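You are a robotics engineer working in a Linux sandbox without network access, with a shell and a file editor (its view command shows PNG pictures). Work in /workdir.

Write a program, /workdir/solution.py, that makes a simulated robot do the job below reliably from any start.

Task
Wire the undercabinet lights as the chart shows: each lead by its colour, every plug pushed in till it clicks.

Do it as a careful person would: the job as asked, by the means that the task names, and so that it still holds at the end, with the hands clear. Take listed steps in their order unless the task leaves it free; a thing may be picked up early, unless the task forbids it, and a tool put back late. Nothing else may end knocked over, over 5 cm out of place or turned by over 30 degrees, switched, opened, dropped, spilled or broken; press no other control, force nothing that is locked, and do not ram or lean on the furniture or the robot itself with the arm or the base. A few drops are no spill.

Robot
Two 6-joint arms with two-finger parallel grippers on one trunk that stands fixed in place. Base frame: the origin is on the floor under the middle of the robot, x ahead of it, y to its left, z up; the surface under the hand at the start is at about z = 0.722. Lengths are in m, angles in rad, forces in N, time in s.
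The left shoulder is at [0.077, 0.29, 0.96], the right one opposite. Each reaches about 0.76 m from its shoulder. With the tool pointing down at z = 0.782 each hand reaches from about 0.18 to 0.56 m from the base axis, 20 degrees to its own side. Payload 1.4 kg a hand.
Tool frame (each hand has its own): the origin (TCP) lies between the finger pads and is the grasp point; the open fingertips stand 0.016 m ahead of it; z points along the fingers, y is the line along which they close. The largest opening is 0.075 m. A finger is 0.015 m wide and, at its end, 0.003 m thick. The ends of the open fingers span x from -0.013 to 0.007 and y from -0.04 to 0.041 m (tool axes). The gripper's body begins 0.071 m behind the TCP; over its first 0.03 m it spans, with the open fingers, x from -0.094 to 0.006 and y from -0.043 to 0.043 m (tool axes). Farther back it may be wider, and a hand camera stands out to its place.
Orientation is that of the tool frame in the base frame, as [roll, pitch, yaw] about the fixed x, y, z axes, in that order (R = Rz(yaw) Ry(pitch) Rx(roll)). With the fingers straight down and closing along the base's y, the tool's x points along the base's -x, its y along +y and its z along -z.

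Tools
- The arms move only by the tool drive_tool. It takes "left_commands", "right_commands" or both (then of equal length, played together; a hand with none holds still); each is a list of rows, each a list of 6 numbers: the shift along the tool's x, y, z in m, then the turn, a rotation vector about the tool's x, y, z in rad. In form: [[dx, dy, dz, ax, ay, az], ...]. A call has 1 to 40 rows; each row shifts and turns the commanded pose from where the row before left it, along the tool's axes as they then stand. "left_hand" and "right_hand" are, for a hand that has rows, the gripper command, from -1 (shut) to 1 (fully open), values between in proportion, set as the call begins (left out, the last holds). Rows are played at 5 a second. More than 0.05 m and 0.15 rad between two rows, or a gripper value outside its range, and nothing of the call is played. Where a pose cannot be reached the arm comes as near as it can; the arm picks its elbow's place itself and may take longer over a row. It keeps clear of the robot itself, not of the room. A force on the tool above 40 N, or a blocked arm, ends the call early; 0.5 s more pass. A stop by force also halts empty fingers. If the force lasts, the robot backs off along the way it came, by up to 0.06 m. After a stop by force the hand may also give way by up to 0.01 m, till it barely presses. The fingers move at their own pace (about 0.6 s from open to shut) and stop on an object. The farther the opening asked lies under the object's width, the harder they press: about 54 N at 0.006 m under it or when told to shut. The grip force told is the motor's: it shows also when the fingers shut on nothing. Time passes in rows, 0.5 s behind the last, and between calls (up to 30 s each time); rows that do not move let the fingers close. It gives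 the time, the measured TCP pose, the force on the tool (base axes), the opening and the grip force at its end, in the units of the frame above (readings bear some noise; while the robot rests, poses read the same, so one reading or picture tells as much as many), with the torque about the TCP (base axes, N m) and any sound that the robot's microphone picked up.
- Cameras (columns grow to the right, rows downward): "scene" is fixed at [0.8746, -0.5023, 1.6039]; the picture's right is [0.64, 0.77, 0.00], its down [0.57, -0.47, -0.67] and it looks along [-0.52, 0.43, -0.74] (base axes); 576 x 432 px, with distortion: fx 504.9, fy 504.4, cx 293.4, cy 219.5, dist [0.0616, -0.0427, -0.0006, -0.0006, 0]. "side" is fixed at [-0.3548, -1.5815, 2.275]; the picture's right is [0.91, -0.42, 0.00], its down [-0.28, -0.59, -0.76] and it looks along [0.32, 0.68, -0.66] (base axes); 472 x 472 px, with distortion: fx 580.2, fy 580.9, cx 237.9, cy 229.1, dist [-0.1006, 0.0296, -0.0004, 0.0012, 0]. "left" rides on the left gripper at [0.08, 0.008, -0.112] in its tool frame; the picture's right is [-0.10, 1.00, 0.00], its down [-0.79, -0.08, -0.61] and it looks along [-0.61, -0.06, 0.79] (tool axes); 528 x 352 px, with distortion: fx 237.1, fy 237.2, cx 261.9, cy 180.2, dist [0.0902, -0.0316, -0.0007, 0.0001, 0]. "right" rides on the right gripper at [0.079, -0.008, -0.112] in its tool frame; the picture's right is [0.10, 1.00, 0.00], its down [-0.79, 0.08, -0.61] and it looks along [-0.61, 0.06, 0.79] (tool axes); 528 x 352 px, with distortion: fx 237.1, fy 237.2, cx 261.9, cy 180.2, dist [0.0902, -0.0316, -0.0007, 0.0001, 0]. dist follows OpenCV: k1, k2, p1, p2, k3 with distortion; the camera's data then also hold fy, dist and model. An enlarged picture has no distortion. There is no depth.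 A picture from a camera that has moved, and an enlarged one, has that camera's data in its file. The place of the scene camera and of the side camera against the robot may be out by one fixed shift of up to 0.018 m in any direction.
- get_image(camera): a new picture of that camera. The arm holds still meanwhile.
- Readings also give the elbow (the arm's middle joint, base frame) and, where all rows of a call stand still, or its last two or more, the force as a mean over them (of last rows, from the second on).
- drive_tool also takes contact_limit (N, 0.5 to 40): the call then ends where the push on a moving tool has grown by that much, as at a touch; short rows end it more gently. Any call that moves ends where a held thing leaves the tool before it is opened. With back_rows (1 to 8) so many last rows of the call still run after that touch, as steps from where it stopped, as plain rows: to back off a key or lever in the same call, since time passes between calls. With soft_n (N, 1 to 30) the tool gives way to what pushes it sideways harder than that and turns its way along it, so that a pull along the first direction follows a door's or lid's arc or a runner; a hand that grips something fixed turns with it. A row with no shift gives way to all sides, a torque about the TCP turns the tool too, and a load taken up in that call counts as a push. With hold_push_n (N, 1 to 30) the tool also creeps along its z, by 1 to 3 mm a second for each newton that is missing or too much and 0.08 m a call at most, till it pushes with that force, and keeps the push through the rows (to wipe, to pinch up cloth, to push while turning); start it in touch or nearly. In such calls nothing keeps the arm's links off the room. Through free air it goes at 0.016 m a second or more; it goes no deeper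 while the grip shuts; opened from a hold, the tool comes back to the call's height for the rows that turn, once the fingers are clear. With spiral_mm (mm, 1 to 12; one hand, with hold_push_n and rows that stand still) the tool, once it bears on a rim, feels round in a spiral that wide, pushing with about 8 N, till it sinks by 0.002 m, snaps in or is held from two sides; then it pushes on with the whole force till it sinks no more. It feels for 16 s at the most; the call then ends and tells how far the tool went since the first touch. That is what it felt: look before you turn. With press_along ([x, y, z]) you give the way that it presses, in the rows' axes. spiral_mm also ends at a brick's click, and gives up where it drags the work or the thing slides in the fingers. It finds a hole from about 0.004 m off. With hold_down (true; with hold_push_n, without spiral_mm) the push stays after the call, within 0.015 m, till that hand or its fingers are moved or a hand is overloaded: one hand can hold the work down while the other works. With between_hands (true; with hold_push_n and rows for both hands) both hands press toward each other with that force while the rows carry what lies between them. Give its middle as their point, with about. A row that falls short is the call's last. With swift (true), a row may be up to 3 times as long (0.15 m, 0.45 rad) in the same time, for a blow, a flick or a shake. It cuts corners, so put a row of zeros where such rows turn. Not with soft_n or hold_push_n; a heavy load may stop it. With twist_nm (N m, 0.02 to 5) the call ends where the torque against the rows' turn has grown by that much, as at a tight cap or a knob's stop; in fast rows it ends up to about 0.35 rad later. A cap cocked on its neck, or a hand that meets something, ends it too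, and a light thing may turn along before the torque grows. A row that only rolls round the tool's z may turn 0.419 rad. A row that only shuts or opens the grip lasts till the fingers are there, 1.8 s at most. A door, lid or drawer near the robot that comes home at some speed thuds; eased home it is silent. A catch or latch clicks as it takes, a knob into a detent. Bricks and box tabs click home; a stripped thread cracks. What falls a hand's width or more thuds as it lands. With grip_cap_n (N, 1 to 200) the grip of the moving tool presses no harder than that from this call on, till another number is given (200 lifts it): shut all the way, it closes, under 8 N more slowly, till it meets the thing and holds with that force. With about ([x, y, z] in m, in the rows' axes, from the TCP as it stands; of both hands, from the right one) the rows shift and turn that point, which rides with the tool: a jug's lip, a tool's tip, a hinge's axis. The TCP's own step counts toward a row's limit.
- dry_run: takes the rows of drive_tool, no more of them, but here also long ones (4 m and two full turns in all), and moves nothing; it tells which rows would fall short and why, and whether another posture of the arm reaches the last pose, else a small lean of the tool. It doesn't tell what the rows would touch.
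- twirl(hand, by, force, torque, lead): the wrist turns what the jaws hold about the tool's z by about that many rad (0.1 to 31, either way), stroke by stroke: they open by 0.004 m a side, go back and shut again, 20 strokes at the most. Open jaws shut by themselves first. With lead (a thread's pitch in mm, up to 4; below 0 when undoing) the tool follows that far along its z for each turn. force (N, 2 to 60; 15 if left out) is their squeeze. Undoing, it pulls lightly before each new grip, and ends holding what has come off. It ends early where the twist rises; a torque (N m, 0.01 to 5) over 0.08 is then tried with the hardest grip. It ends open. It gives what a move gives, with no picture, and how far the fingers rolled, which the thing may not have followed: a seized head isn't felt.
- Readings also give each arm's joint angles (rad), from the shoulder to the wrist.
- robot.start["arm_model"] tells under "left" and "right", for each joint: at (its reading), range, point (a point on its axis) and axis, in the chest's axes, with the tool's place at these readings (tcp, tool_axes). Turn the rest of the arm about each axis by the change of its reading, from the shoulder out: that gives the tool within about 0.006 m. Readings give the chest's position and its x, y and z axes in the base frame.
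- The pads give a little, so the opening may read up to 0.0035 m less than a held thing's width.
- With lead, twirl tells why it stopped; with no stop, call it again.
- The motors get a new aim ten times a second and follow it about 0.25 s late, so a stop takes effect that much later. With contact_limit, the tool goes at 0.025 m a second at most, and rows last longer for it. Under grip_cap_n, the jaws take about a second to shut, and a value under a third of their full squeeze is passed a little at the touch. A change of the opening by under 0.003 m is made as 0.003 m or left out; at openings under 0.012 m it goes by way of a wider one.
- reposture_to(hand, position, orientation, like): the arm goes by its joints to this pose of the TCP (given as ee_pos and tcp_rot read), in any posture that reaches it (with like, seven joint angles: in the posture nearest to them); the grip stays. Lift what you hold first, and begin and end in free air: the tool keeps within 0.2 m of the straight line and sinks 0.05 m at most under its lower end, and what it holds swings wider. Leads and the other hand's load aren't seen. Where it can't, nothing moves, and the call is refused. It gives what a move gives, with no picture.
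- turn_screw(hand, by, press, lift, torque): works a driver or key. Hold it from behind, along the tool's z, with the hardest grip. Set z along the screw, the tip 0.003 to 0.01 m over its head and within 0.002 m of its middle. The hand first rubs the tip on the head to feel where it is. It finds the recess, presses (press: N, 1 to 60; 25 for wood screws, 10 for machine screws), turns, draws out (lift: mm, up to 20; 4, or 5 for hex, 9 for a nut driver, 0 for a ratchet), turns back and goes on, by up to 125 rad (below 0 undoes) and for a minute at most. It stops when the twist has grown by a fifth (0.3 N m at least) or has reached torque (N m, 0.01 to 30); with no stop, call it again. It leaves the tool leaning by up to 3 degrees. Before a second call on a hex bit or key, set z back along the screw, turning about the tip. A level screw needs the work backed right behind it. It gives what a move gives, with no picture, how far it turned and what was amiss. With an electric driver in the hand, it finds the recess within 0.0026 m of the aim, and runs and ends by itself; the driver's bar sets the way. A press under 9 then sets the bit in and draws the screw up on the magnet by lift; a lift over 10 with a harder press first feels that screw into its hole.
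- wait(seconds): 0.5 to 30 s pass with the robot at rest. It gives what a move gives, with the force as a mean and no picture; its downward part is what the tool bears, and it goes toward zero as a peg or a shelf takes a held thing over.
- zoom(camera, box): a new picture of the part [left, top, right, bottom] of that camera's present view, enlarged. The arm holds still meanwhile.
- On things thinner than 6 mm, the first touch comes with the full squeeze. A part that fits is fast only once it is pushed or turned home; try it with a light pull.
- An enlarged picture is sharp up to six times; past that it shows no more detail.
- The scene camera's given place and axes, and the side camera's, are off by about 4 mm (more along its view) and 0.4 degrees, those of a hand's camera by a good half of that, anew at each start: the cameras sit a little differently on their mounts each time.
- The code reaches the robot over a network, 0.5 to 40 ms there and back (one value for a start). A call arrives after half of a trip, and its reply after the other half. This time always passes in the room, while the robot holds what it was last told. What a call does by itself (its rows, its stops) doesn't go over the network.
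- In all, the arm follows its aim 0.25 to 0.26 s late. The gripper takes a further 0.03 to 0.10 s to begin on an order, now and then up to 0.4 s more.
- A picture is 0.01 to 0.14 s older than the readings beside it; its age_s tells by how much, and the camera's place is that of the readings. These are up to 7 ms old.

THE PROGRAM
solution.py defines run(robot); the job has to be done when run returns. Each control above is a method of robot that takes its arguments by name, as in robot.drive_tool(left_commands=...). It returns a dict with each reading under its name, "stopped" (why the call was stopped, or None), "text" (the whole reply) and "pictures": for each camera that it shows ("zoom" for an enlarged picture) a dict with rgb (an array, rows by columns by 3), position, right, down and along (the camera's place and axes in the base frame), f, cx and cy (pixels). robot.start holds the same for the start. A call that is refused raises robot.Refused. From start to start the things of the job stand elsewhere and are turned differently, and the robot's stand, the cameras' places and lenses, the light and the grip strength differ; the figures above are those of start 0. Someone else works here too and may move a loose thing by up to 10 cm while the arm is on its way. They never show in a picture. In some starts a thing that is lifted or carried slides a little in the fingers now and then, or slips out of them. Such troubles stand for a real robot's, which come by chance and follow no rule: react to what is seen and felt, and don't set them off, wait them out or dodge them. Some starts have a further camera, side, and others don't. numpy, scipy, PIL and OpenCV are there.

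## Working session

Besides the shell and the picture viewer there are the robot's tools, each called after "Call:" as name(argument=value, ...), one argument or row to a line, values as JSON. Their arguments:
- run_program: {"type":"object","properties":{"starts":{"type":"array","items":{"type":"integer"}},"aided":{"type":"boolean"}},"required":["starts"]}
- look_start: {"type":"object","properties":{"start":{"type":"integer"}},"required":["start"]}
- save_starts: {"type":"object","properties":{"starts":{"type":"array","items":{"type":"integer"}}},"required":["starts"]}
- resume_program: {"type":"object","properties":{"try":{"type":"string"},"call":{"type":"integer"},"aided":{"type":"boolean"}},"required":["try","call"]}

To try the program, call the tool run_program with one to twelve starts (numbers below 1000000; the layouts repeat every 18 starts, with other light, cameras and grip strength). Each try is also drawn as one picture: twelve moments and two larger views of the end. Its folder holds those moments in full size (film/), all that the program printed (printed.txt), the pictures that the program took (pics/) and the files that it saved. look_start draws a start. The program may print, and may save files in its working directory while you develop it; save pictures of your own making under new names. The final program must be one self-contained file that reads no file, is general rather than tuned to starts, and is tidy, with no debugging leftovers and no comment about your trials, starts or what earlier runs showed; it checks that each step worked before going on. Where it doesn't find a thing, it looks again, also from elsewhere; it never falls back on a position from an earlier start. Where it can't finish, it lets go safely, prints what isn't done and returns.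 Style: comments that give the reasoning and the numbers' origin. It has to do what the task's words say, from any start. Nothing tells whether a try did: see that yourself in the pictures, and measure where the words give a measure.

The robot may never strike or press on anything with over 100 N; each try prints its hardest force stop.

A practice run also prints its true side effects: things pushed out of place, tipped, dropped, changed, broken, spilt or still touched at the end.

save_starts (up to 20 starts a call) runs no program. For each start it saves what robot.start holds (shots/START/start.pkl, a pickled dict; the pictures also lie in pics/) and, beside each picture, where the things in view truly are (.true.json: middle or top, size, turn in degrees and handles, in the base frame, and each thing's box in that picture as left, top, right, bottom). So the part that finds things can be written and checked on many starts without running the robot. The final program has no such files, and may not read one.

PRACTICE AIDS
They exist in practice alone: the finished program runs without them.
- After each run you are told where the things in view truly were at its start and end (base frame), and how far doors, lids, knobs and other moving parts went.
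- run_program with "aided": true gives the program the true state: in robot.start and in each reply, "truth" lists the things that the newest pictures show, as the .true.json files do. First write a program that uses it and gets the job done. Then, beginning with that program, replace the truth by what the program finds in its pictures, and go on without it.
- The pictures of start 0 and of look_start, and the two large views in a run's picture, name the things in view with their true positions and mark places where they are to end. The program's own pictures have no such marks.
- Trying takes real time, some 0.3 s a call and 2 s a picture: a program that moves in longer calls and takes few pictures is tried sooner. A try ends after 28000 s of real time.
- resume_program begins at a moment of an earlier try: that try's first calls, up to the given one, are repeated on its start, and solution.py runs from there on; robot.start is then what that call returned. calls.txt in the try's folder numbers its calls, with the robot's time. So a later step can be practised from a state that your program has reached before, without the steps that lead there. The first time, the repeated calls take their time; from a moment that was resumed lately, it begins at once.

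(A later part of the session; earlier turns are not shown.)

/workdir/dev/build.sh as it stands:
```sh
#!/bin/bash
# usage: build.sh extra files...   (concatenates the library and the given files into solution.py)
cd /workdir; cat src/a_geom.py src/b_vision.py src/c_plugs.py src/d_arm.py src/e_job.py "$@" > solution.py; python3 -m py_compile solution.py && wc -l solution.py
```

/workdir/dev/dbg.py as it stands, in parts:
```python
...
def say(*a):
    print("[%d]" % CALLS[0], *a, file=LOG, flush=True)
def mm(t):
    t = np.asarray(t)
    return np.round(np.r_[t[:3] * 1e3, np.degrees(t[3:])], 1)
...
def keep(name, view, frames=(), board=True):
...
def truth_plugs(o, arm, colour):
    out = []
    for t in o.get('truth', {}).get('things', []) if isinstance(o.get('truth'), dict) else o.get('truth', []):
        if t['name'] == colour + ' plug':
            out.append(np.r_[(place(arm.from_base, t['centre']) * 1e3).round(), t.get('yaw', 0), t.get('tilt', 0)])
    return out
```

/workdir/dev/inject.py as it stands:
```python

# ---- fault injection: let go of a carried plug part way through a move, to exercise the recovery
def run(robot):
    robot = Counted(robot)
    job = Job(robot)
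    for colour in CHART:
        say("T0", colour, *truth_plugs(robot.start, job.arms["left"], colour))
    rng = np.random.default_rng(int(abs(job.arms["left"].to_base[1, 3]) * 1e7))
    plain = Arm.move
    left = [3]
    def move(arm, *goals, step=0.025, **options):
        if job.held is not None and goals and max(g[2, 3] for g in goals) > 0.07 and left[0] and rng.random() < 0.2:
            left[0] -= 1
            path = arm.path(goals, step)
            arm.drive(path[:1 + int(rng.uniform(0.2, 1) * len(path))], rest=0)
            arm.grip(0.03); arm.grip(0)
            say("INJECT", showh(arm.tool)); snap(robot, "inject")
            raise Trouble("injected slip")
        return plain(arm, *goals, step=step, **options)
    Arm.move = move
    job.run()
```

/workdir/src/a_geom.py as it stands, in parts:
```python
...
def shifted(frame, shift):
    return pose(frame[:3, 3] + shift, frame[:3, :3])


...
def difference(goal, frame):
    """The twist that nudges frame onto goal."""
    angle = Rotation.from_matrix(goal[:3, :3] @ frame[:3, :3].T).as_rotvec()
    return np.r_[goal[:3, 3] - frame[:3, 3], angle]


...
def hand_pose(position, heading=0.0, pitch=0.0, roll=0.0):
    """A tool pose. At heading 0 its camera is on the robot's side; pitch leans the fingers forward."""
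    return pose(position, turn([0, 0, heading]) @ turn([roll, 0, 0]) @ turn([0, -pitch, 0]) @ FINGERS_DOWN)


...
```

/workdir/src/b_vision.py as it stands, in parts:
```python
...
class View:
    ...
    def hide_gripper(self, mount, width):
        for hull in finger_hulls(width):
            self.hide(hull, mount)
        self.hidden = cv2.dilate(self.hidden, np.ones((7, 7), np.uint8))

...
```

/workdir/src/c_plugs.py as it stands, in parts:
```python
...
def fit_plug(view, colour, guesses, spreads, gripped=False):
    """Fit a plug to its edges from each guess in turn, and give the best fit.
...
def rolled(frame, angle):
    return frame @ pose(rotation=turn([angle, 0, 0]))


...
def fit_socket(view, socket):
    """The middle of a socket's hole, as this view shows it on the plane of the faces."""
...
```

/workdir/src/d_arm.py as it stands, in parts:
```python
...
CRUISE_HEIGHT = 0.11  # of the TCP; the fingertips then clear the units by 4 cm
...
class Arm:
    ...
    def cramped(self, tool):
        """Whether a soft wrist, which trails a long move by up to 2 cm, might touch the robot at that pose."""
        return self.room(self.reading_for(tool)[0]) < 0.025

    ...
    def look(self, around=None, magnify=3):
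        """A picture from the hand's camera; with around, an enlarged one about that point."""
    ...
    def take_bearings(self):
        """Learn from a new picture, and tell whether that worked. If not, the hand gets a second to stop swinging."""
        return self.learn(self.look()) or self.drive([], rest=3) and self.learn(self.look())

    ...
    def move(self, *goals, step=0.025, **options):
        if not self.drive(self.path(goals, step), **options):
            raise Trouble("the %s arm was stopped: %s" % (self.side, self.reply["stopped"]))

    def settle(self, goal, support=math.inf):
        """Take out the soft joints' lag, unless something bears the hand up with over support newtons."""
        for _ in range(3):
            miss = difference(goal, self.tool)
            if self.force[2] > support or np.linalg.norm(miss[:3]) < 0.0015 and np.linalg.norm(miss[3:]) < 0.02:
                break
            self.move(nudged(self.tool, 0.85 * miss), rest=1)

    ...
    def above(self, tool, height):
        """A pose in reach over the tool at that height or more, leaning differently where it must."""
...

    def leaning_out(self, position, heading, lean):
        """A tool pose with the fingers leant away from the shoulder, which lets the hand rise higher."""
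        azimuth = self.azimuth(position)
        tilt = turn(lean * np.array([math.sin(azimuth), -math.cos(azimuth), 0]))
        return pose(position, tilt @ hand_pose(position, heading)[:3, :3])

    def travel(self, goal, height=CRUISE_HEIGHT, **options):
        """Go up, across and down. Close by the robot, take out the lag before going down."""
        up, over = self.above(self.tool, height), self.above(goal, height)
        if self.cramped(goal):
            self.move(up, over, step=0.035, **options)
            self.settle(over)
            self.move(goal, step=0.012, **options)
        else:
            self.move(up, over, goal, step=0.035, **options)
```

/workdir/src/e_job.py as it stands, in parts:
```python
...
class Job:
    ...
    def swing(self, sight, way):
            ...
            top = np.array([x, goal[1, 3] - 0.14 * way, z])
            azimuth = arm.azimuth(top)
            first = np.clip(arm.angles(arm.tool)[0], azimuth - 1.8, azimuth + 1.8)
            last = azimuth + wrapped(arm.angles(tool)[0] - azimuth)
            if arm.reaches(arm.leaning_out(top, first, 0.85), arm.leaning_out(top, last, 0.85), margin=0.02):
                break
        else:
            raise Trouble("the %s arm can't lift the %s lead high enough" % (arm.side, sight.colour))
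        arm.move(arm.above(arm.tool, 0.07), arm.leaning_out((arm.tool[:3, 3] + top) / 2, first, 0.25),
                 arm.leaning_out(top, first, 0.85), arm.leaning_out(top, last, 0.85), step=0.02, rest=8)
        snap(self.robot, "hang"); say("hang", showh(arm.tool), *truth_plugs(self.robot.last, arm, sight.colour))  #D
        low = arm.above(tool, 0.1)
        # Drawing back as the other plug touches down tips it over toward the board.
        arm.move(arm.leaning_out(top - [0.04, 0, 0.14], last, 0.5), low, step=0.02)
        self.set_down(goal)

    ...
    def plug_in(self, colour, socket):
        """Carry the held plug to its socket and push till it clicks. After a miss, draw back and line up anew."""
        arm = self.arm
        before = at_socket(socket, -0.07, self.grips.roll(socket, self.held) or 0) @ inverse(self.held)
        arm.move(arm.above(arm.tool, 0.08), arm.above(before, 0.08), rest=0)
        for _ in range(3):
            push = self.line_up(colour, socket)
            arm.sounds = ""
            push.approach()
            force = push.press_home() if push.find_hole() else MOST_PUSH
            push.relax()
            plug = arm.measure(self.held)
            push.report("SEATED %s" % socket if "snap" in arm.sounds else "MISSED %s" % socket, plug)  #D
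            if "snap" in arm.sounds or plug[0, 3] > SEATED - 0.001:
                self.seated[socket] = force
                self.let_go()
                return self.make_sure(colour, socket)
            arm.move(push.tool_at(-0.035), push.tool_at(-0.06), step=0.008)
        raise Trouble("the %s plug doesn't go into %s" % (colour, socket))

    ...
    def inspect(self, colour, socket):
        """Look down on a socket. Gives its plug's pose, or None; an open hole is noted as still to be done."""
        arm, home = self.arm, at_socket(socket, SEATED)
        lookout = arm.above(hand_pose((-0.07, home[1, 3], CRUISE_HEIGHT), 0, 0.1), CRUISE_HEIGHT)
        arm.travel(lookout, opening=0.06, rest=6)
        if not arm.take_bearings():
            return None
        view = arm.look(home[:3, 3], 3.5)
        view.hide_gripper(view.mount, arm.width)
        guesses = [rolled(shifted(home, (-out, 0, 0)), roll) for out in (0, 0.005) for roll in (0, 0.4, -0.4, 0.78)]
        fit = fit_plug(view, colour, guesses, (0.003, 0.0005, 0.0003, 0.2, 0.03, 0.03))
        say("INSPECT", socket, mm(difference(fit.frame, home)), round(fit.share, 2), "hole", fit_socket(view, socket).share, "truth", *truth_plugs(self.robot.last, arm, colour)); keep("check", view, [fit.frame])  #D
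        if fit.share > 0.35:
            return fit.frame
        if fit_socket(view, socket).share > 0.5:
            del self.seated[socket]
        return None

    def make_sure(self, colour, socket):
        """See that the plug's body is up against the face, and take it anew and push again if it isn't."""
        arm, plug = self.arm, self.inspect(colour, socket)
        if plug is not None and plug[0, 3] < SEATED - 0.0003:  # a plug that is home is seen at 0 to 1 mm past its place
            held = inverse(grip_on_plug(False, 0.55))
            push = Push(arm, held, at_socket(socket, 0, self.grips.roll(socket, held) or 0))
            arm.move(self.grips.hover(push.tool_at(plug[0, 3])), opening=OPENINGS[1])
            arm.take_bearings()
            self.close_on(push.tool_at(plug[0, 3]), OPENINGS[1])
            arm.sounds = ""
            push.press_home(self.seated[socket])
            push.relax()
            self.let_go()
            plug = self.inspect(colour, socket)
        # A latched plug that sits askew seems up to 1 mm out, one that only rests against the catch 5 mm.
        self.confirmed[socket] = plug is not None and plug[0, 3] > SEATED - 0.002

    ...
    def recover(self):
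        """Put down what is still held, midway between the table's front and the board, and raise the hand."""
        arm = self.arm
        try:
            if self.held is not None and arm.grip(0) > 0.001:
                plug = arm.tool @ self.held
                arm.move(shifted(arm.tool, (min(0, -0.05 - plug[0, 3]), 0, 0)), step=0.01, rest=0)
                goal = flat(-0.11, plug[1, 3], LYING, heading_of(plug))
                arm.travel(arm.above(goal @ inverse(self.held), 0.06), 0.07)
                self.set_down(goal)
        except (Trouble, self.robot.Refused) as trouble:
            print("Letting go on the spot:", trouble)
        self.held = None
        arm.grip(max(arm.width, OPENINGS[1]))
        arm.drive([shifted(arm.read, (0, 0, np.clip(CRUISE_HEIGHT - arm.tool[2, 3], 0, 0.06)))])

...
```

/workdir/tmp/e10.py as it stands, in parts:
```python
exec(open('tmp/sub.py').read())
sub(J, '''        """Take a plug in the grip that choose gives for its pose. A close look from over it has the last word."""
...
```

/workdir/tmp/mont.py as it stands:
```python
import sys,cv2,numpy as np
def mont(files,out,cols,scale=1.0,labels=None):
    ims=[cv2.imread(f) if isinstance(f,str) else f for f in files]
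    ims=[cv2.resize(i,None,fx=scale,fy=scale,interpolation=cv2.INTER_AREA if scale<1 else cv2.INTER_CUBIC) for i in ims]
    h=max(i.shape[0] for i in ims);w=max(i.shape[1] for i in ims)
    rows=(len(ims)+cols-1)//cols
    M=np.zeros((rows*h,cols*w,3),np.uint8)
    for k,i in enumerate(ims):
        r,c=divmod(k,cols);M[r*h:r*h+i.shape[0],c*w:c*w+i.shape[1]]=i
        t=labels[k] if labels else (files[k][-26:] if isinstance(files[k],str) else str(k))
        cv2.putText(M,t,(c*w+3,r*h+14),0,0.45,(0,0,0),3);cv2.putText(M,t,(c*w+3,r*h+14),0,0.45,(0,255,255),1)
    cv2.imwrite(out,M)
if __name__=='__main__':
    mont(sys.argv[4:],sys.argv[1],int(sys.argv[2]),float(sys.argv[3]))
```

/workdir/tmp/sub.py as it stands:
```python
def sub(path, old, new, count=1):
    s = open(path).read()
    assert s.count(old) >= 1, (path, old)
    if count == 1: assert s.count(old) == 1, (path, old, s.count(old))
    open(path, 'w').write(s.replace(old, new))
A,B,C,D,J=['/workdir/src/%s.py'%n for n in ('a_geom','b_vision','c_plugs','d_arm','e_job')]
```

Call:
run_program(
  starts=[90,92,93,94,96,97,99,100,101,102,105,106],
  aided=true,
)

```text
start 90: the program ran to its end; ended at 694 s after 539 calls; force stops 0; side effects: none; picture: runs/039_start90/film.png
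truly, at the start (base frame, m): red lead middle [0.502, 0.394, 0.725]; red plug middle [0.41, 0.488, 0.729], turned -126.0 degrees; red plug middle [0.385, 0.454, 0.729], turned -126.0 degrees; blue lead middle [0.363, 0.403, 0.73]; blue plug middle [0.234, 0.381, 0.729], turned -70.0 degrees; blue plug middle [0.248, 0.341, 0.729], turned -70.0 degrees; green lead middle [0.39, -0.284, 0.725]; green plug middle [0.258, -0.258, 0.729], turned -68.0 degrees; green plug middle [0.274, -0.297, 0.729], turned -68.0 degrees; yellow lead middle [0.353, -0.467, 0.725]; yellow plug middle [0.237, -0.405, 0.729], turned -109.0 degrees; yellow plug middle [0.223, -0.445, 0.729], turned -109.0 degrees
truly, at the end (base frame, m): red lead middle [0.297, 0.14, 0.739]; red plug middle [0.416, 0.072, 0.758], turned 78.0 degrees; red plug middle [0.416, 0.243, 0.758], turned 90.0 degrees; blue lead middle [0.295, 0.057, 0.738]; blue plug middle [0.416, 0.148, 0.758], turned -90.0 degrees; blue plug middle [0.416, -0.02, 0.758], turned -90.0 degrees; green lead middle [0.302, -0.063, 0.734]; green plug middle [0.416, -0.142, 0.758], turned 90.0 degrees; green plug middle [0.416, -0.066, 0.758], turned 90.0 degrees; yellow lead middle [0.306, -0.101, 0.738]; yellow plug middle [0.416, -0.23, 0.758], turned 90.0 degrees; yellow plug middle [0.416, 0.026, 0.758], turned 91.0 degrees
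Trying anew: injected slip
All eight plugs are in.

start 92: the program ran to its end; ended at 738 s after 591 calls; force stops 0; side effects: none; picture: runs/039_start92/film.png
truly, at the start (base frame, m): red lead middle [0.463, 0.491, 0.725]; red plug middle [0.332, 0.504, 0.729], turned -87.0 degrees; red plug middle [0.334, 0.462, 0.729], turned -87.0 degrees; blue lead middle [0.473, 0.394, 0.725]; blue plug middle [0.357, 0.332, 0.729], turned -53.0 degrees; blue plug middle [0.382, 0.298, 0.729], turned -53.0 degrees; green lead middle [0.396, -0.294, 0.725]; green plug middle [0.3, -0.203, 0.729], turned -124.0 degrees; green plug middle [0.277, -0.238, 0.729], turned -124.0 degrees; yellow lead middle [0.404, -0.408, 0.725]; yellow plug middle [0.273, -0.422, 0.729], turned -75.0 degrees; yellow plug middle [0.284, -0.462, 0.729], turned -75.0 degrees
truly, at the end (base frame, m): red lead middle [0.295, 0.145, 0.737]; red plug middle [0.416, 0.072, 0.758], turned 90.0 degrees; red plug middle [0.416, 0.242, 0.758], turned 91.0 degrees; blue lead middle [0.295, 0.056, 0.736]; blue plug middle [0.416, -0.02, 0.758], turned 19.0 degrees; blue plug middle [0.416, 0.148, 0.758], turned 90.0 degrees; green lead middle [0.292, -0.085, 0.735]; green plug middle [0.416, -0.142, 0.758], turned 90.0 degrees; green plug middle [0.416, -0.066, 0.758], turned 90.0 degrees; yellow lead middle [0.305, -0.102, 0.741]; yellow plug middle [0.415, -0.23, 0.758], turned 90.0 degrees; yellow plug middle [0.416, 0.026, 0.758], turned 91.0 degrees
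Trying anew: injected slip
Trying anew: injected slip
Trying anew: injected slip
All eight plugs are in.

start 93: the program ran to its end; ended at 727 s after 579 calls; force stops 0; side effects: none; picture: runs/039_start93/film.png
truly, at the start (base frame, m): red lead middle [0.408, 0.5, 0.725]; red plug middle [0.302, 0.578, 0.729], turned -117.0 degrees; red plug middle [0.283, 0.54, 0.729], turned -117.0 degrees; blue lead middle [0.412, 0.251, 0.749]; blue plug middle [0.38, 0.374, 0.729], turned -121.0 degrees; blue plug middle [0.358, 0.338, 0.729], turned -121.0 degrees; green lead middle [0.423, -0.199, 0.725]; green plug middle [0.293, -0.166, 0.729], turned -86.0 degrees; green plug middle [0.296, -0.208, 0.729], turned -86.0 degrees; yellow lead middle [0.554, -0.299, 0.725]; yellow plug middle [0.423, -0.286, 0.729], turned -86.0 degrees; yellow plug middle [0.426, -0.328, 0.729], turned -86.0 degrees
truly, at the end (base frame, m): red lead middle [0.294, 0.254, 0.739]; red plug middle [0.416, 0.172, 0.758], turned 90.0 degrees; red plug middle [0.415, 0.343, 0.759], turned 91.0 degrees; blue lead middle [0.3, 0.181, 0.737]; blue plug middle [0.416, 0.08, 0.758], turned 95.0 degrees; blue plug middle [0.416, 0.247, 0.758], turned 91.0 degrees; green lead middle [0.375, -0.056, 0.737]; green plug middle [0.416, 0.034, 0.758], turned 90.0 degrees; green plug middle [0.416, -0.042, 0.758], turned 90.0 degrees; yellow lead middle [0.307, 0.005, 0.736]; yellow plug middle [0.416, -0.13, 0.758], turned 90.0 degrees; yellow plug middle [0.416, 0.126, 0.758], turned 106.0 degrees
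Trying anew: injected slip
Trying anew: injected slip
All eight plugs are in.

start 94: the program ran to its end; ended at 812 s after 616 calls; force stops 0; side effects: none; picture: runs/039_start94/film.png
truly, at the start (base frame, m): red lead middle [0.602, 0.621, 0.725]; red plug middle [0.47, 0.62, 0.729], turned -80.0 degrees; red plug middle [0.477, 0.578, 0.729], turned -80.0 degrees; blue lead middle [0.444, 0.504, 0.725]; blue plug middle [0.325, 0.447, 0.729], turned -55.0 degrees; blue plug middle [0.349, 0.412, 0.729], turned -55.0 degrees; green lead middle [0.445, -0.127, 0.725]; green plug middle [0.338, -0.082, 0.729], turned -52.0 degrees; green plug middle [0.364, -0.115, 0.729], turned -52.0 degrees; yellow lead middle [0.534, -0.322, 0.725]; yellow plug middle [0.412, -0.273, 0.729], turned -103.0 degrees; yellow plug middle [0.402, -0.313, 0.729], turned -103.0 degrees
truly, at the end (base frame, m): red lead middle [0.491, 0.272, 0.764]; red plug middle [0.516, 0.343, 0.758], turned 73.0 degrees; red plug middle [0.516, 0.172, 0.758], turned -118.0 degrees; blue lead middle [0.395, 0.159, 0.735]; blue plug middle [0.516, 0.08, 0.758], turned 90.0 degrees; blue plug middle [0.516, 0.248, 0.758], turned 91.0 degrees; green lead middle [0.424, 0.062, 0.738]; green plug middle [0.516, -0.042, 0.758], turned 89.0 degrees; green plug middle [0.516, 0.034, 0.758], turned 90.0 degrees; yellow lead middle [0.405, 0.001, 0.738]; yellow plug middle [0.516, -0.13, 0.758], turned 90.0 degrees; yellow plug middle [0.516, 0.126, 0.758], turned 91.0 degrees
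Trying anew: injected slip
All eight plugs are in.

start 96: the program ran to its end; ended at 793 s after 631 calls; force stops 0; side effects: none; picture: runs/039_start96/film.png
truly, at the start (base frame, m): red lead middle [0.643, 0.51, 0.725]; red plug middle [0.521, 0.561, 0.729], turned -103.0 degrees; red plug middle [0.512, 0.52, 0.729], turned -103.0 degrees; blue lead middle [0.5, 0.391, 0.726]; blue plug middle [0.451, 0.35, 0.729], turned -120.0 degrees; blue plug middle [0.43, 0.314, 0.729], turned -120.0 degrees; green lead middle [0.55, -0.204, 0.725]; green plug middle [0.419, -0.185, 0.729], turned -89.0 degrees; green plug middle [0.42, -0.227, 0.729], turned -89.0 degrees; yellow lead middle [0.532, -0.369, 0.725]; yellow plug middle [0.405, -0.337, 0.729], turned -95.0 degrees; yellow plug middle [0.401, -0.379, 0.729], turned -95.0 degrees
truly, at the end (base frame, m): red lead middle [0.394, 0.254, 0.736]; red plug middle [0.516, 0.172, 0.758], turned 90.0 degrees; red plug middle [0.516, 0.343, 0.758], turned 91.0 degrees; blue lead middle [0.416, 0.118, 0.738]; blue plug middle [0.516, 0.08, 0.758], turned 90.0 degrees; blue plug middle [0.516, 0.248, 0.758], turned 91.0 degrees; green lead middle [0.394, 0.01, 0.739]; green plug middle [0.516, -0.042, 0.758], turned -91.0 degrees; green plug middle [0.516, 0.034, 0.758], turned -90.0 degrees; yellow lead middle [0.406, 0.002, 0.74]; yellow plug middle [0.516, -0.13, 0.758], turned 90.0 degrees; yellow plug middle [0.516, 0.126, 0.758], turned -93.0 degrees
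Trying anew: injected slip
Trying anew: injected slip
Trying anew: injected slip
Not done, or not seen to be home: green in DIMMER C

start 97: the program ran to its end; ended at 501 s after 438 calls; force stops 0; side effects: none; picture: runs/039_start97/film.png
truly, at the start (base frame, m): red lead middle [0.552, 0.377, 0.725]; red plug middle [0.42, 0.379, 0.729], turned -82.0 degrees; red plug middle [0.426, 0.338, 0.729], turned -82.0 degrees; blue lead middle [0.447, 0.3, 0.725]; blue plug middle [0.316, 0.299, 0.729], turned -80.0 degrees; blue plug middle [0.323, 0.258, 0.729], turned -80.0 degrees; green lead middle [0.432, -0.373, 0.725]; green plug middle [0.32, -0.299, 0.729], turned -90.0 degrees; green plug middle [0.32, -0.341, 0.729], turned -90.0 degrees; yellow lead middle [0.396, -0.511, 0.725]; yellow plug middle [0.271, -0.471, 0.729], turned -98.0 degrees; yellow plug middle [0.265, -0.513, 0.729], turned -98.0 degrees
truly, at the end (base frame, m): red lead middle [0.344, 0.045, 0.741]; red plug middle [0.466, -0.028, 0.758], turned 31.0 degrees; red plug middle [0.466, 0.143, 0.758], turned 90.0 degrees; blue lead middle [0.344, -0.048, 0.741]; blue plug middle [0.466, -0.12, 0.758], turned 78.0 degrees; blue plug middle [0.466, 0.048, 0.758], turned 90.0 degrees; green lead middle [0.265, -0.297, 0.725]; green plug middle [0.359, -0.391, 0.729], turned 81.0 degrees; green plug middle [0.371, -0.334, 0.732], turned 98.0 degrees; yellow lead middle [0.396, -0.511, 0.725]; yellow plug middle [0.271, -0.471, 0.729], turned -98.0 degrees; yellow plug middle [0.265, -0.513, 0.729], turned -98.0 degrees
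Trying anew: injected slip
Trying anew: the right arm finds no way up
Trying anew: the right arm finds no way up
Trying anew: the right arm finds no way up
Trying anew: the right arm finds no way up
Trying anew: the right arm finds no way up
Trying anew: the right arm finds no way up
Trying anew: the right arm finds no way up
Trying anew: the right arm finds no way up
Trying anew: the right arm finds no way up
Trying anew: the right arm finds no way up
Trying anew: the right arm finds no way up
Trying anew: the right arm finds no way up
Trying anew: the right arm finds no way up
Trying anew: the right arm finds no way up
Trying anew: the right arm finds no way up
Trying anew: the right arm finds no way up
Trying anew: the right arm finds no way up
Trying anew: the right arm finds no way up
Trying anew: the right arm finds no way up
Trying anew: the right arm finds no way up
Trying anew: the right arm finds no way up
Trying anew: the right arm finds no way up
Trying anew: the right arm finds no way up
Trying anew: the right arm finds no way up
Trying anew: the right arm finds no way up
Trying anew: the right arm finds no way up
Trying anew: the right arm finds no way up
Trying anew: the right arm finds no way up
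Trying anew: the right arm finds no way up
Trying anew: the right arm finds no way up
Trying anew: the right arm finds no way up
Trying anew: the right arm finds no way up
Trying anew: the right arm finds no way up
Trying anew: the right arm finds no way up
Trying anew: the right arm finds no way up
Trying anew: the right arm finds no way up
Trying anew: the right arm finds no way up
Trying anew: the right arm finds no way up
Trying anew: the right arm finds no way up
Trying anew: the right arm finds no way up
Trying anew: the right arm finds no way up
Trying anew: the right arm finds no way up
Trying anew: the right arm finds no way up
Trying anew: the right arm finds no way up
Trying anew: the right arm finds no way up
Trying anew: the right arm finds no way up
Trying anew: the right arm finds no way up
Trying anew: the right arm finds no way up
Trying anew: the right arm finds no way up
Trying anew: the right arm finds no way up
Trying anew: the right arm finds no way up
Trying anew: the right arm finds no way up
Not done, or not seen to be home: green in DIMMER C, green in RANGE, yellow in DIMMER A, yellow in BAR

start 99: the program ran to its end; ended at 714 s after 586 calls; force stops 0; side effects: none; picture: runs/039_start99/film.png
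truly, at the start (base frame, m): red lead middle [0.402, 0.548, 0.725]; red plug middle [0.277, 0.505, 0.729], turned -62.0 degrees; red plug middle [0.297, 0.468, 0.729], turned -62.0 degrees; blue lead middle [0.447, 0.39, 0.725]; blue plug middle [0.319, 0.422, 0.729], turned -95.0 degrees; blue plug middle [0.316, 0.38, 0.729], turned -95.0 degrees; green lead middle [0.486, -0.312, 0.725]; green plug middle [0.38, -0.235, 0.729], turned -117.0 degrees; green plug middle [0.36, -0.272, 0.729], turned -117.0 degrees; yellow lead middle [0.395, -0.442, 0.725]; yellow plug middle [0.3, -0.35, 0.729], turned -125.0 degrees; yellow plug middle [0.276, -0.385, 0.729], turned -125.0 degrees
truly, at the end (base frame, m): red lead middle [0.345, 0.195, 0.738]; red plug middle [0.466, 0.122, 0.758], turned 90.0 degrees; red plug middle [0.466, 0.293, 0.758], turned 90.0 degrees; blue lead middle [0.345, 0.106, 0.738]; blue plug middle [0.466, 0.198, 0.758], turned -90.0 degrees; blue plug middle [0.466, 0.03, 0.758], turned -96.0 degrees; green lead middle [0.342, -0.034, 0.735]; green plug middle [0.466, -0.092, 0.758], turned 90.0 degrees; green plug middle [0.466, -0.016, 0.758], turned 90.0 degrees; yellow lead middle [0.355, -0.048, 0.74]; yellow plug middle [0.465, -0.18, 0.758], turned 89.0 degrees; yellow plug middle [0.466, 0.076, 0.758], turned 90.0 degrees
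Trying anew: injected slip
Trying anew: injected slip
Trying anew: injected slip
All eight plugs are in.

start 100: the program ran to its end; ended at 735 s after 575 calls; force stops 0; side effects: none; picture: runs/039_start100/film.png
truly, at the start (base frame, m): red lead middle [0.414, 0.519, 0.725]; red plug middle [0.292, 0.569, 0.729], turned -103.0 degrees; red plug middle [0.283, 0.528, 0.729], turned -103.0 degrees; blue lead middle [0.489, 0.421, 0.725]; blue plug middle [0.374, 0.458, 0.729], turned -117.0 degrees; blue plug middle [0.355, 0.421, 0.729], turned -117.0 degrees; green lead middle [0.483, -0.222, 0.725]; green plug middle [0.362, -0.164, 0.729], turned -99.0 degrees; green plug middle [0.356, -0.205, 0.729], turned -99.0 degrees; yellow lead middle [0.486, -0.297, 0.725]; yellow plug middle [0.356, -0.273, 0.729], turned -91.0 degrees; yellow plug middle [0.355, -0.315, 0.729], turned -91.0 degrees
truly, at the end (base frame, m): red lead middle [0.297, 0.24, 0.738]; red plug middle [0.416, 0.172, 0.758], turned 28.0 degrees; red plug middle [0.416, 0.343, 0.758], turned 91.0 degrees; blue lead middle [0.298, 0.144, 0.735]; blue plug middle [0.416, 0.08, 0.758], turned 90.0 degrees; blue plug middle [0.416, 0.248, 0.758], turned 90.0 degrees; green lead middle [0.295, 0.027, 0.735]; green plug middle [0.416, -0.042, 0.758], turned 90.0 degrees; green plug middle [0.416, 0.034, 0.758], turned 90.0 degrees; yellow lead middle [0.306, 0.001, 0.739]; yellow plug middle [0.416, -0.13, 0.758], turned 90.0 degrees; yellow plug middle [0.416, 0.126, 0.758], turned 90.0 degrees
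Trying anew: injected slip
Trying anew: injected slip
Trying anew: injected slip
All eight plugs are in.

start 101: the program ran to its end; ended at 619 s after 519 calls; force stops 0; side effects: none; picture: runs/039_start101/film.png
truly, at the start (base frame, m): red lead middle [0.554, 0.586, 0.725]; red plug middle [0.423, 0.594, 0.729], turned -84.0 degrees; red plug middle [0.427, 0.552, 0.729], turned -84.0 degrees; blue lead middle [0.392, 0.459, 0.725]; blue plug middle [0.261, 0.446, 0.729], turned -75.0 degrees; blue plug middle [0.271, 0.406, 0.729], turned -75.0 degrees; green lead middle [0.381, -0.18, 0.725]; green plug middle [0.252, -0.148, 0.729], turned -69.0 degrees; green plug middle [0.267, -0.187, 0.729], turned -69.0 degrees; yellow lead middle [0.509, -0.332, 0.725]; yellow plug middle [0.378, -0.347, 0.729], turned -74.0 degrees; yellow plug middle [0.39, -0.387, 0.729], turned -74.0 degrees
truly, at the end (base frame, m): red lead middle [0.295, 0.245, 0.737]; red plug middle [0.416, 0.172, 0.758], turned 90.0 degrees; red plug middle [0.416, 0.343, 0.758], turned 91.0 degrees; blue lead middle [0.294, 0.155, 0.746]; blue plug middle [0.416, 0.08, 0.758], turned 89.0 degrees; blue plug middle [0.416, 0.248, 0.758], turned 56.0 degrees; green lead middle [0.313, 0.052, 0.735]; green plug middle [0.416, -0.042, 0.758], turned 90.0 degrees; green plug middle [0.416, 0.034, 0.758], turned 90.0 degrees; yellow lead middle [0.301, -0.322, 0.74]; yellow plug middle [0.341, -0.201, 0.729], turned -131.0 degrees; yellow plug middle [0.269, -0.21, 0.729], turned 72.0 degrees
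Trying anew: injected slip
Trying anew: injected slip
Trying anew: injected slip
Trying anew: the right arm finds no way up
Trying anew: the right arm finds no way up
Trying anew: the right arm finds no way up
Trying anew: the right arm finds no way up
Trying anew: the right arm finds no way up
Trying anew: the right arm finds no way up
Trying anew: the right arm finds no way up
Trying anew: the right arm finds no way up
Trying anew: the right arm finds no way up
Trying anew: the right arm finds no way up
Trying anew: the right arm finds no way up
Trying anew: the right arm finds no way up
Trying anew: the right arm finds no way up
Trying anew: the right arm finds no way up
Trying anew: the right arm finds no way up
Trying anew: the right arm finds no way up
Trying anew: the right arm finds no way up
Trying anew: the right arm finds no way up
Trying anew: the right arm finds no way up
Trying anew: the right arm finds no way up
Trying anew: the right arm finds no way up
Trying anew: the right arm finds no way up
Trying anew: the right arm finds no way up
Trying anew: the right arm finds no way up
Trying anew: the right arm finds no way up
Trying anew: the right arm finds no way up
Trying anew: the right arm finds no way up
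Trying anew: the right arm finds no way up
Trying anew: the right arm finds no way up
Trying anew: the right arm finds no way up
Not done, or not seen to be home: yellow in DIMMER A, yellow in BAR

start 102: the program ran to its end; ended at 709 s after 551 calls; force stops 0; side effects: none; picture: runs/039_start102/film.png
truly, at the start (base frame, m): red lead middle [0.371, 0.495, 0.725]; red plug middle [0.246, 0.454, 0.729], turned -63.0 degrees; red plug middle [0.266, 0.417, 0.729], turned -63.0 degrees; blue lead middle [0.42, 0.319, 0.725]; blue plug middle [0.296, 0.345, 0.729], turned -102.0 degrees; blue plug middle [0.287, 0.303, 0.729], turned -102.0 degrees; green lead middle [0.365, -0.278, 0.725]; green plug middle [0.239, -0.23, 0.729], turned -84.0 degrees; green plug middle [0.244, -0.271, 0.729], turned -84.0 degrees; yellow lead middle [0.44, -0.432, 0.725]; yellow plug middle [0.308, -0.433, 0.729], turned -80.0 degrees; yellow plug middle [0.315, -0.474, 0.729], turned -80.0 degrees
truly, at the end (base frame, m): red lead middle [0.295, 0.145, 0.737]; red plug middle [0.416, 0.072, 0.758], turned 90.0 degrees; red plug middle [0.416, 0.243, 0.758], turned 90.0 degrees; blue lead middle [0.297, 0.047, 0.734]; blue plug middle [0.416, -0.02, 0.758], turned 90.0 degrees; blue plug middle [0.416, 0.148, 0.758], turned 90.0 degrees; green lead middle [0.308, -0.053, 0.738]; green plug middle [0.416, -0.142, 0.758], turned 90.0 degrees; green plug middle [0.416, -0.066, 0.758], turned 110.0 degrees; yellow lead middle [0.305, -0.103, 0.739]; yellow plug middle [0.416, -0.23, 0.758], turned 90.0 degrees; yellow plug middle [0.416, 0.026, 0.758], turned 90.0 degrees
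Trying anew: injected slip
Trying anew: injected slip
All eight plugs are in.

start 105: the program ran to its end; ended at 830 s after 640 calls; force stops 0; side effects: none; picture: runs/039_start105/film.png
truly, at the start (base frame, m): red lead middle [0.534, 0.393, 0.725]; red plug middle [0.405, 0.419, 0.729], turned -92.0 degrees; red plug middle [0.404, 0.377, 0.729], turned -92.0 degrees; blue lead middle [0.427, 0.263, 0.725]; blue plug middle [0.321, 0.238, 0.729], turned -100.0 degrees; blue plug middle [0.314, 0.197, 0.729], turned -100.0 degrees; green lead middle [0.47, -0.363, 0.725]; green plug middle [0.351, -0.305, 0.729], turned -74.0 degrees; green plug middle [0.363, -0.345, 0.729], turned -74.0 degrees; yellow lead middle [0.378, -0.381, 0.725]; yellow plug middle [0.246, -0.361, 0.729], turned -64.0 degrees; yellow plug middle [0.265, -0.398, 0.729], turned -64.0 degrees
truly, at the end (base frame, m): red lead middle [0.298, 0.09, 0.737]; red plug middle [0.416, 0.022, 0.758], turned 66.0 degrees; red plug middle [0.416, 0.193, 0.758], turned 91.0 degrees; blue lead middle [0.307, -0.019, 0.734]; blue plug middle [0.416, -0.07, 0.758], turned 90.0 degrees; blue plug middle [0.416, 0.098, 0.758], turned 90.0 degrees; green lead middle [0.314, -0.096, 0.738]; green plug middle [0.416, -0.192, 0.758], turned 90.0 degrees; green plug middle [0.416, -0.116, 0.758], turned 90.0 degrees; yellow lead middle [0.308, -0.138, 0.74]; yellow plug middle [0.415, -0.28, 0.759], turned 90.0 degrees; yellow plug middle [0.416, -0.024, 0.758], turned 99.0 degrees
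Trying anew: injected slip
Trying anew: injected slip
Trying anew: injected slip
All eight plugs are in.

start 106: the program ran to its end; ended at 564 s after 475 calls; force stops 0; side effects: wj green lead is still touched; picture: runs/039_start106/film.png
truly, at the start (base frame, m): red lead middle [0.448, 0.402, 0.725]; red plug middle [0.316, 0.408, 0.729], turned -83.0 degrees; red plug middle [0.321, 0.366, 0.729], turned -83.0 degrees; blue lead middle [0.482, 0.196, 0.751]; blue plug middle [0.39, 0.265, 0.729], turned -110.0 degrees; blue plug middle [0.375, 0.225, 0.729], turned -110.0 degrees; green lead middle [0.458, -0.367, 0.725]; green plug middle [0.352, -0.287, 0.729], turned -101.0 degrees; green plug middle [0.344, -0.328, 0.729], turned -101.0 degrees; yellow lead middle [0.542, -0.479, 0.725]; yellow plug middle [0.414, -0.507, 0.729], turned -69.0 degrees; yellow plug middle [0.429, -0.546, 0.729], turned -69.0 degrees
truly, at the end (base frame, m): red lead middle [0.295, 0.095, 0.737]; red plug middle [0.416, 0.022, 0.758], turned 90.0 degrees; red plug middle [0.416, 0.193, 0.758], turned 90.0 degrees; blue lead middle [0.315, -0.014, 0.737]; blue plug middle [0.416, 0.098, 0.758], turned -90.0 degrees; blue plug middle [0.416, -0.07, 0.758], turned -90.0 degrees; green lead middle [0.236, -0.366, 0.799]; green plug middle [0.326, -0.381, 0.729], turned 139.0 degrees; green plug middle [0.323, -0.32, 0.732], turned -38.0 degrees; yellow lead middle [0.542, -0.479, 0.725]; yellow plug middle [0.414, -0.507, 0.729], turned -69.0 degrees; yellow plug middle [0.429, -0.546, 0.729], turned -69.0 degrees
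Trying anew: injected slip
Trying anew: injected slip
Trying anew: the right arm finds no way up
Trying anew: the right arm finds no way up
Trying anew: the right arm finds no way up
Trying anew: the right arm finds no way up
Trying anew: the right arm finds no way up
Trying anew: the right arm finds no way up
Trying anew: the right arm finds no way up
Trying anew: the right arm finds no way up
Trying anew: the right arm finds no way up
Trying anew: the right arm finds no way up
Trying anew: the right arm finds no way up
Trying anew: the right arm finds no way up
Trying anew: the right arm finds no way up
Trying anew: the right arm finds no way up
Trying anew: the right arm finds no way up
Trying anew: the right arm finds no way up
Trying anew: the right arm finds no way up
Trying anew: the right arm finds no way up
Trying anew: the right arm finds no way up
Trying anew: the right arm finds no way up
Trying anew: the right arm finds no way up
Trying anew: the right arm finds no way up
Trying anew: the right arm finds no way up
Trying anew: the right arm finds no way up
Trying anew: the right arm finds no way up
Trying anew: the right arm finds no way up
Trying anew: the right arm finds no way up
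Trying anew: the right arm finds no way up
Trying anew: the right arm finds no way up
Trying anew: the right arm finds no way up
Trying anew: the right arm finds no way up
Trying anew: the right arm finds no way up
Trying anew: the right arm finds no way up
Trying anew: the right arm finds no way up
Trying anew: the right arm finds no way up
Trying anew: the right arm finds no way up
Trying anew: the right arm finds no way up
Trying anew: the right arm finds no way up
Trying anew: the right arm finds no way up
Trying anew: the right arm finds no way up
Trying anew: the right arm finds no way up
Trying anew: the right arm finds no way up
Trying anew: the right arm finds no way up
Trying anew: the right arm finds no way up
Trying anew: the right arm finds no way up
Trying anew: the right arm finds no way up
Trying anew: the right arm finds no way up
Trying anew: the right arm finds no way up
Trying anew: the right arm finds no way up
Trying anew: the right arm finds no way up
Trying anew: the right arm finds no way up
Trying anew: the right arm finds no way up
Not done, or not seen to be home: green in DIMMER C, green in RANGE, yellow in DIMMER A, yellow in BAR
```

```bash
cd /workdir && for s in 97 101 106; do echo == $s; grep -v "^\[[0-9]*\] \(learn \|push\|gate2\|touch\|hole\|rub\|INSPECT\|edge roll\|inhand\|DEPTH\|T0\|over\)" runs/039_start$s/log.txt | grep -B8 -A2 -m1 "no way up" | cut -c1-220; done; grep "INSPECT DIMMER C" runs/039_start96/log.txt; grep -B3 -A3 "learn failed" runs/039_start96/log.txt | cut -c1-200; tail -5 runs/039_start97/calls.txt | cut -c1-400; ls runs/039_start97 | tail -5
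```

```text
== 97
[263] spot green [-158. -202.  180.] [-159.4 -201.5    7.5  179.4   -2.1   -0.8] 138 0.98
[264] spot green [-160. -244.  180.] [-159.6 -243.3    7.6  179.2   -2.2   -1.7] 133 0.95
[267] SURVEY green [-159.4 -201.5    7.5  179.4   -2.1   -0.8] [-159.6 -243.3    7.6  179.2   -2.2   -1.7] truth [-152. -203.    7.  -90.   90.] [-152. -245.    7.  -90.   90.]
[269] spot green [-159.6 -243.3  179.2] [-159.2 -243.3    7.3  179.8   -1.     1.6] 128 0.91
[272] closed 0.013 [-1.1 -0.5 -0.6 -0.3  0.5 -0.2] [-3.8  1.4  2.7] 0.032
[272] landing [-110.  -100.     6.9   76.4    0.     0. ] 1.0
[276] INJECT [-124.6 -238.7  474.  -100.2   -3.6   44.6]
[277] TROUBLE injected slip
[281] TROUBLE the right arm finds no way up
[284] TROUBLE the right arm finds no way up
[287] TROUBLE the right arm finds no way up
== 101
[413] spot yellow [ -50. -448. -165.] [ -51.4 -448.     7.4 -164.3    0.8   -3. ] 115 0.82
[414] spot yellow [ -38. -488. -165.] [ -40.  -488.3    7.3 -164.3    0.8   -1.9] 114 0.81
[414] SURVEY yellow [ -51.4 -448.     7.4 -164.3    0.8   -3. ] [ -40.  -488.3    7.3 -164.3    0.8   -1.9] truth [ -58. -442.    7.  -74.   90.] [ -46. -482.    7.  -74.   90.]
[416] spot yellow [ -40.  -488.3 -164.3] [ -40.8 -488.5    7.3 -164.2   -1.1    1.8] 129 0.92
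[419] closed 0.0132 [-0.7 -0.6 -1.   0.   0.4  0.2] [-0.2  1.1  1.5] 0.032
[419] landing [-135.  -160.     6.9  110.1    0.     0. ] 1.0
[423] INJECT [-121.7 -296.3  475.3  -34.7   20.7   31.5]
[424] TROUBLE injected slip
[428] TROUBLE the right arm finds no way up
[431] TROUBLE the right arm finds no way up
[434] TROUBLE the right arm finds no way up
== 106
[299] spot green [ -84. -280.  165.] [ -85.9 -279.6    7.2  168.3   -0.9   -1.2] 131 0.96
[302] SURVEY green [ -77.7 -238.7    7.1  168.4   -0.9   -0.5] [ -85.9 -279.6    7.2  168.3   -0.9   -1.2] truth [ -71. -239.    7. -101.   90.] [ -79. -280.    7. -101.   90.]
[304] spot green [ -85.9 -279.6  168.3] [ -85.9 -279.5    7.   168.7   -0.6   -0.3] 131 0.94
[307] closed 0.0131 [ 0.1  0.4 -0.6 -0.  -0.2 -0.1] [-3.2  0.5  2.5] 0.032
[307] landing [-110.  -130.     6.9   91.7    0.     0. ] 1.0
[310] hang [-122.1 -269.8  475.7  -86.     6.6   47.5] [ -89. -332.   42.  -30.   21.] [-108. -271.  472. -175.   85.]
[313] INJECT [-151.9 -268.9  359.8  -88.4    3.    31.4]
[314] TROUBLE injected slip
[318] TROUBLE the right arm finds no way up
[321] TROUBLE the right arm finds no way up
[324] TROUBLE the right arm finds no way up
[425] INSPECT DIMMER C [ 0.5  0.5  0.1 -1.6 -0.7 -0.2] 0.69 hole 0.0 truth [-109. -255.    7. -154.   90.] [-30. -51.  36. 172.  90.]
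[606] INSPECT DIMMER A [-0.6  0.3  0.2 20.  -1.9  0.8] 0.75 hole 0.0 truth [ -30. -215.   36.   90.   89.] [-29.  41.  36. -93.  91.]
[608] learn 202 0.67 3.0 [ 0.2 -1.   0.1 -0.  -0.  -0.2]
[609] INSPECT BAR [ 0.6  0.6  0.1 -5.2 -0.7 -0.7] 0.77 hole 0.0 truth [ -30. -215.   36.   90.   89.] [-29.  41.  36. -93.  91.]
[611] learn failed 49 0.11
[613] learn failed 90 0.21
[615] learn 247 0.68 3.0 [-0.4 -1.6 -0.2 -0.1  0.1 -0.2]
[616] INSPECT RANGE [ 0.4  0.8  0.1 -3.5 -1.1 -0.9] 0.75 hole 0.0 truth [ -30. -127.   36.  -91.   90.] [-30. -51.  36. -90.  90.]
[619] learn 288 0.67 3.0 [-0.8 -0.2 -0.3 -0.1  0.1 -0.1]
434 498.6 s drive_tool
435 498.7 s get_image
436 500.1 s drive_tool
437 501.2 s drive_tool
438 501.2 s get_image
v264_spot.pkl
v267_survey.jpg
v267_survey.pkl
v269_spot.jpg
v269_spot.pkl
```

```bash
cd /workdir && ls runs/039_start96 | grep -E "v6|s6"; python3 tmp/mont.py tmp/m.png 2 0.8 runs/039_start96/v611_nolearn.jpg runs/039_start96/v613_nolearn.jpg runs/039_start96/s63*_end.jpg runs/039_start96/v609_check.jpg; sed -n 606,616p runs/039_start96/calls.txt
```

```text
s631_end.jpg
v606_check.jpg
v606_check.pkl
v609_check.jpg
v609_check.pkl
v611_nolearn.jpg
v611_nolearn.pkl
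v613_nolearn.jpg
v613_nolearn.pkl
v616_check.jpg
v616_check.pkl
v620_check.jpg
v620_check.pkl
v623_check.jpg
v623_check.pkl
v626_check.jpg
v626_check.pkl
v629_check.jpg
v629_check.pkl
606 759.3 s zoom
607 763.1 s drive_tool
608 763.1 s get_image
609 763.2 s zoom
610 766.5 s drive_tool
611 766.5 s get_image
612 767.6 s drive_tool
613 767.6 s get_image
614 770.4 s drive_tool
615 770.4 s get_image
616 770.5 s zoom
```

View /workdir/tmp/m.png

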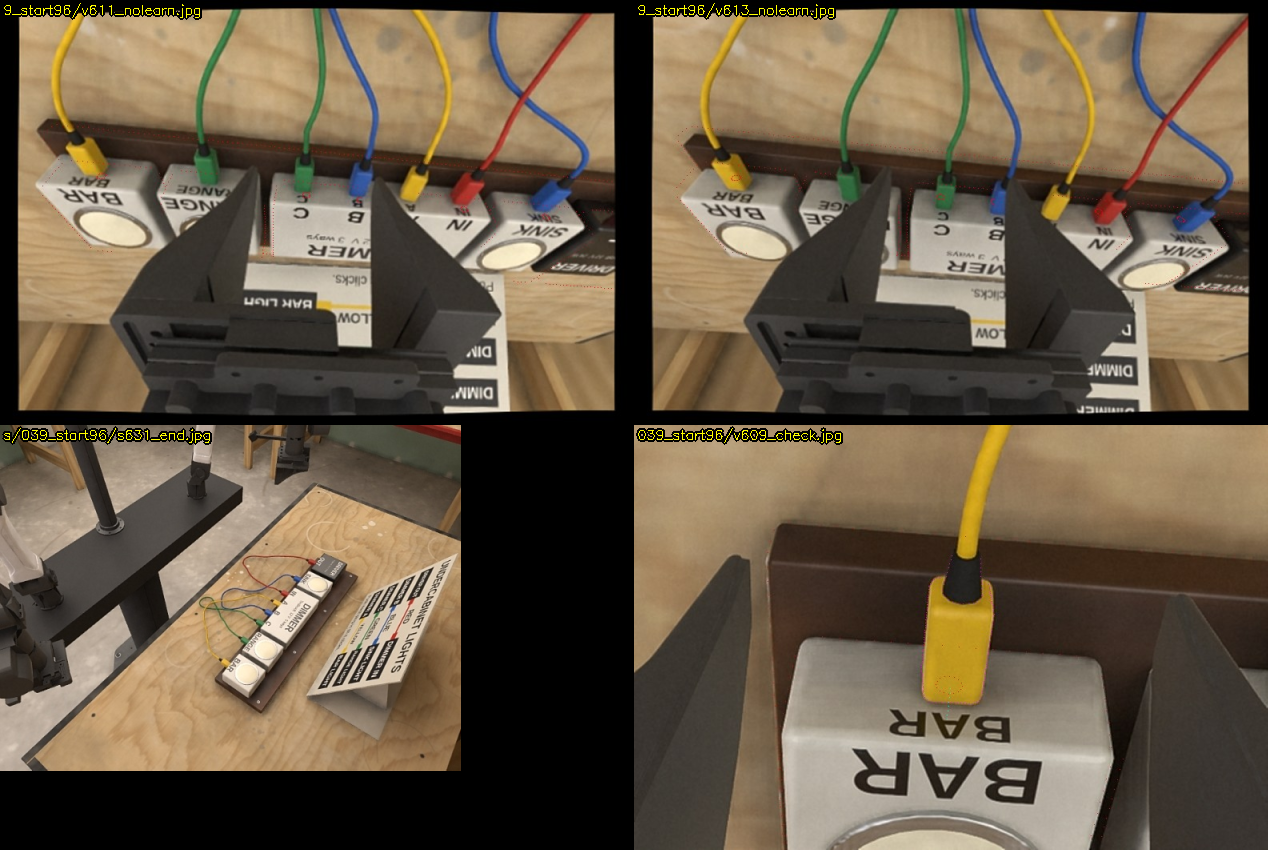

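```bash
cd /workdir && cat > tmp/e11.py <<'EOF'
exec(open('tmp/sub.py').read())
sub(D, '''        up, over = self.above(self.tool, height), self.above(goal, height)
        if self.cramped(goal):
            self.move(up, over, step=0.035, **options)
            self.settle(over)
            self.move(goal, step=0.012, **options)
        else:
            self.move(up, over, goal, step=0.035, **options)
''', '''        up, over = self.way_up(height), self.above(goal, height)
        if self.cramped(goal):
            self.move(*up, over, step=0.035, **options)
            self.settle(over)
            self.move(goal, step=0.012, **options)
        else:
            self.move(*up, over, goal, step=0.035, **options)
''')
sub(D, '''    def leaning_out(self, position''', '''    def way_up(self, height):
        """The goals that raise the hand to that height: none if it is there already."""
        return [self.above(self.tool, height)] if self.tool[2, 3] < height - 0.01 else []

    def leaning_out(self, position''')
sub(J, '''        arm.move(arm.above(arm.tool, 0.07), arm.leaning_out(''', '''        arm.move(*arm.way_up(0.07), arm.leaning_out(''')
sub(J, '''        arm.move(arm.above(arm.tool, 0.08), arm.above(before, 0.08), rest=0)''', '''        arm.move(*arm.way_up(0.08), arm.above(before, 0.08), rest=0)''')
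i = open(J).read()
a, b = i.index("        lookout = arm.above(hand_pose((-0.07"), i.index("    def make_sure")
print(i[a:b])
new = '''        for x, pitch in ((-0.07, 0.1), (-0.11, 0.2)):  # if the first look tells nothing, a second from farther back
            lookout = arm.above(hand_pose((x, home[1, 3], CRUISE_HEIGHT), 0, pitch), CRUISE_HEIGHT)
            arm.travel(lookout, opening=0.06, rest=6)
            if not arm.take_bearings():
                continue
            view = arm.look(home[:3, 3], 3.5)
            view.hide_gripper(view.mount, arm.width)
            fit = fit_plug(view, colour, guesses, (0.003, 0.0005, 0.0003, 0.2, 0.03, 0.03))
            say("INSPECT", socket, mm(difference(fit.frame, home)), round(fit.share, 2), "hole", fit_socket(view, socket).share, "truth", *truth_plugs(self.robot.last, arm, colour)); keep("check", view, [fit.frame])  #D
            if fit.share > 0.35:
                return fit.frame
            if fit_socket(view, socket).share > 0.5:
                del self.seated[socket]
                break
        return None

'''
open(J, 'w').write(i[:a] + "        guesses = [rolled(shifted(home, (-out, 0, 0)), roll) for out in (0, 0.005) for roll in (0, 0.4, -0.4, 0.78)]\n" + new + i[b:])
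EOF
python3 tmp/e11.py && grep -n "above(" src/e_job.py src/d_arm.py
```

```text
        lookout = arm.above(hand_pose((-0.07, home[1, 3], CRUISE_HEIGHT), 0, 0.1), CRUISE_HEIGHT)
        arm.travel(lookout, opening=0.06, rest=6)
        if not arm.take_bearings():
            return None
        view = arm.look(home[:3, 3], 3.5)
        view.hide_gripper(view.mount, arm.width)
        guesses = [rolled(shifted(home, (-out, 0, 0)), roll) for out in (0, 0.005) for roll in (0, 0.4, -0.4, 0.78)]
        fit = fit_plug(view, colour, guesses, (0.003, 0.0005, 0.0003, 0.2, 0.03, 0.03))
        say("INSPECT", socket, mm(difference(fit.frame, home)), round(fit.share, 2), "hole", fit_socket(view, socket).share, "truth", *truth_plugs(self.robot.last, arm, colour)); keep("check", view, [fit.frame])  #D
        if fit.share > 0.35:
            return fit.frame
        if fit_socket(view, socket).share > 0.5:
            del self.seated[socket]
        return None


src/e_job.py:315:            arm.travel(arm.above(hand_pose((x, y * sign, z), heading * sign, pitch), z))
src/e_job.py:353:            arm.travel(arm.above(hand_pose((x, y, 0.28)), 0.28), opening=0)
src/e_job.py:487:            arm.move(arm.above(low, low[2, 3] + 0.05), rest=0)
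src/e_job.py:543:        low = arm.above(tool, 0.1)
src/e_job.py:564:        arm.travel(arm.above(goal @ inverse(self.held), 0.06), 0.09)
src/e_job.py:591:        arm.move(*arm.way_up(0.08), arm.above(before, 0.08), rest=0)
src/e_job.py:617:            lookout = arm.above(hand_pose((x, home[1, 3], CRUISE_HEIGHT), 0, pitch), CRUISE_HEIGHT)
src/e_job.py:683:                arm.travel(arm.above(goal @ inverse(self.held), 0.06), 0.07)
src/d_arm.py:301:    def above(self, tool, height):
src/d_arm.py:315:        return [self.above(self.tool, height)] if self.tool[2, 3] < height - 0.01 else []
src/d_arm.py:325:        up, over = self.way_up(height), self.above(goal, height)
```

```bash
cd /workdir && cat > tmp/e12.py <<'EOF'
exec(open('tmp/sub.py').read())
sub(J, '''                arm.move(shifted(arm.tool, (min(0, -0.05 - plug[0, 3]), 0, 0)), step=0.01, rest=0)
''', '''                if plug[0, 3] > -0.05:  # the pin may be in a hole
                    arm.move(shifted(arm.tool, (-0.05 - plug[0, 3], 0, 0)), step=0.01, rest=0)
''')
EOF
python3 tmp/e12.py && dev/build.sh dev/dbg.py dev/inject.py
```

```text
1824 solution.py
```

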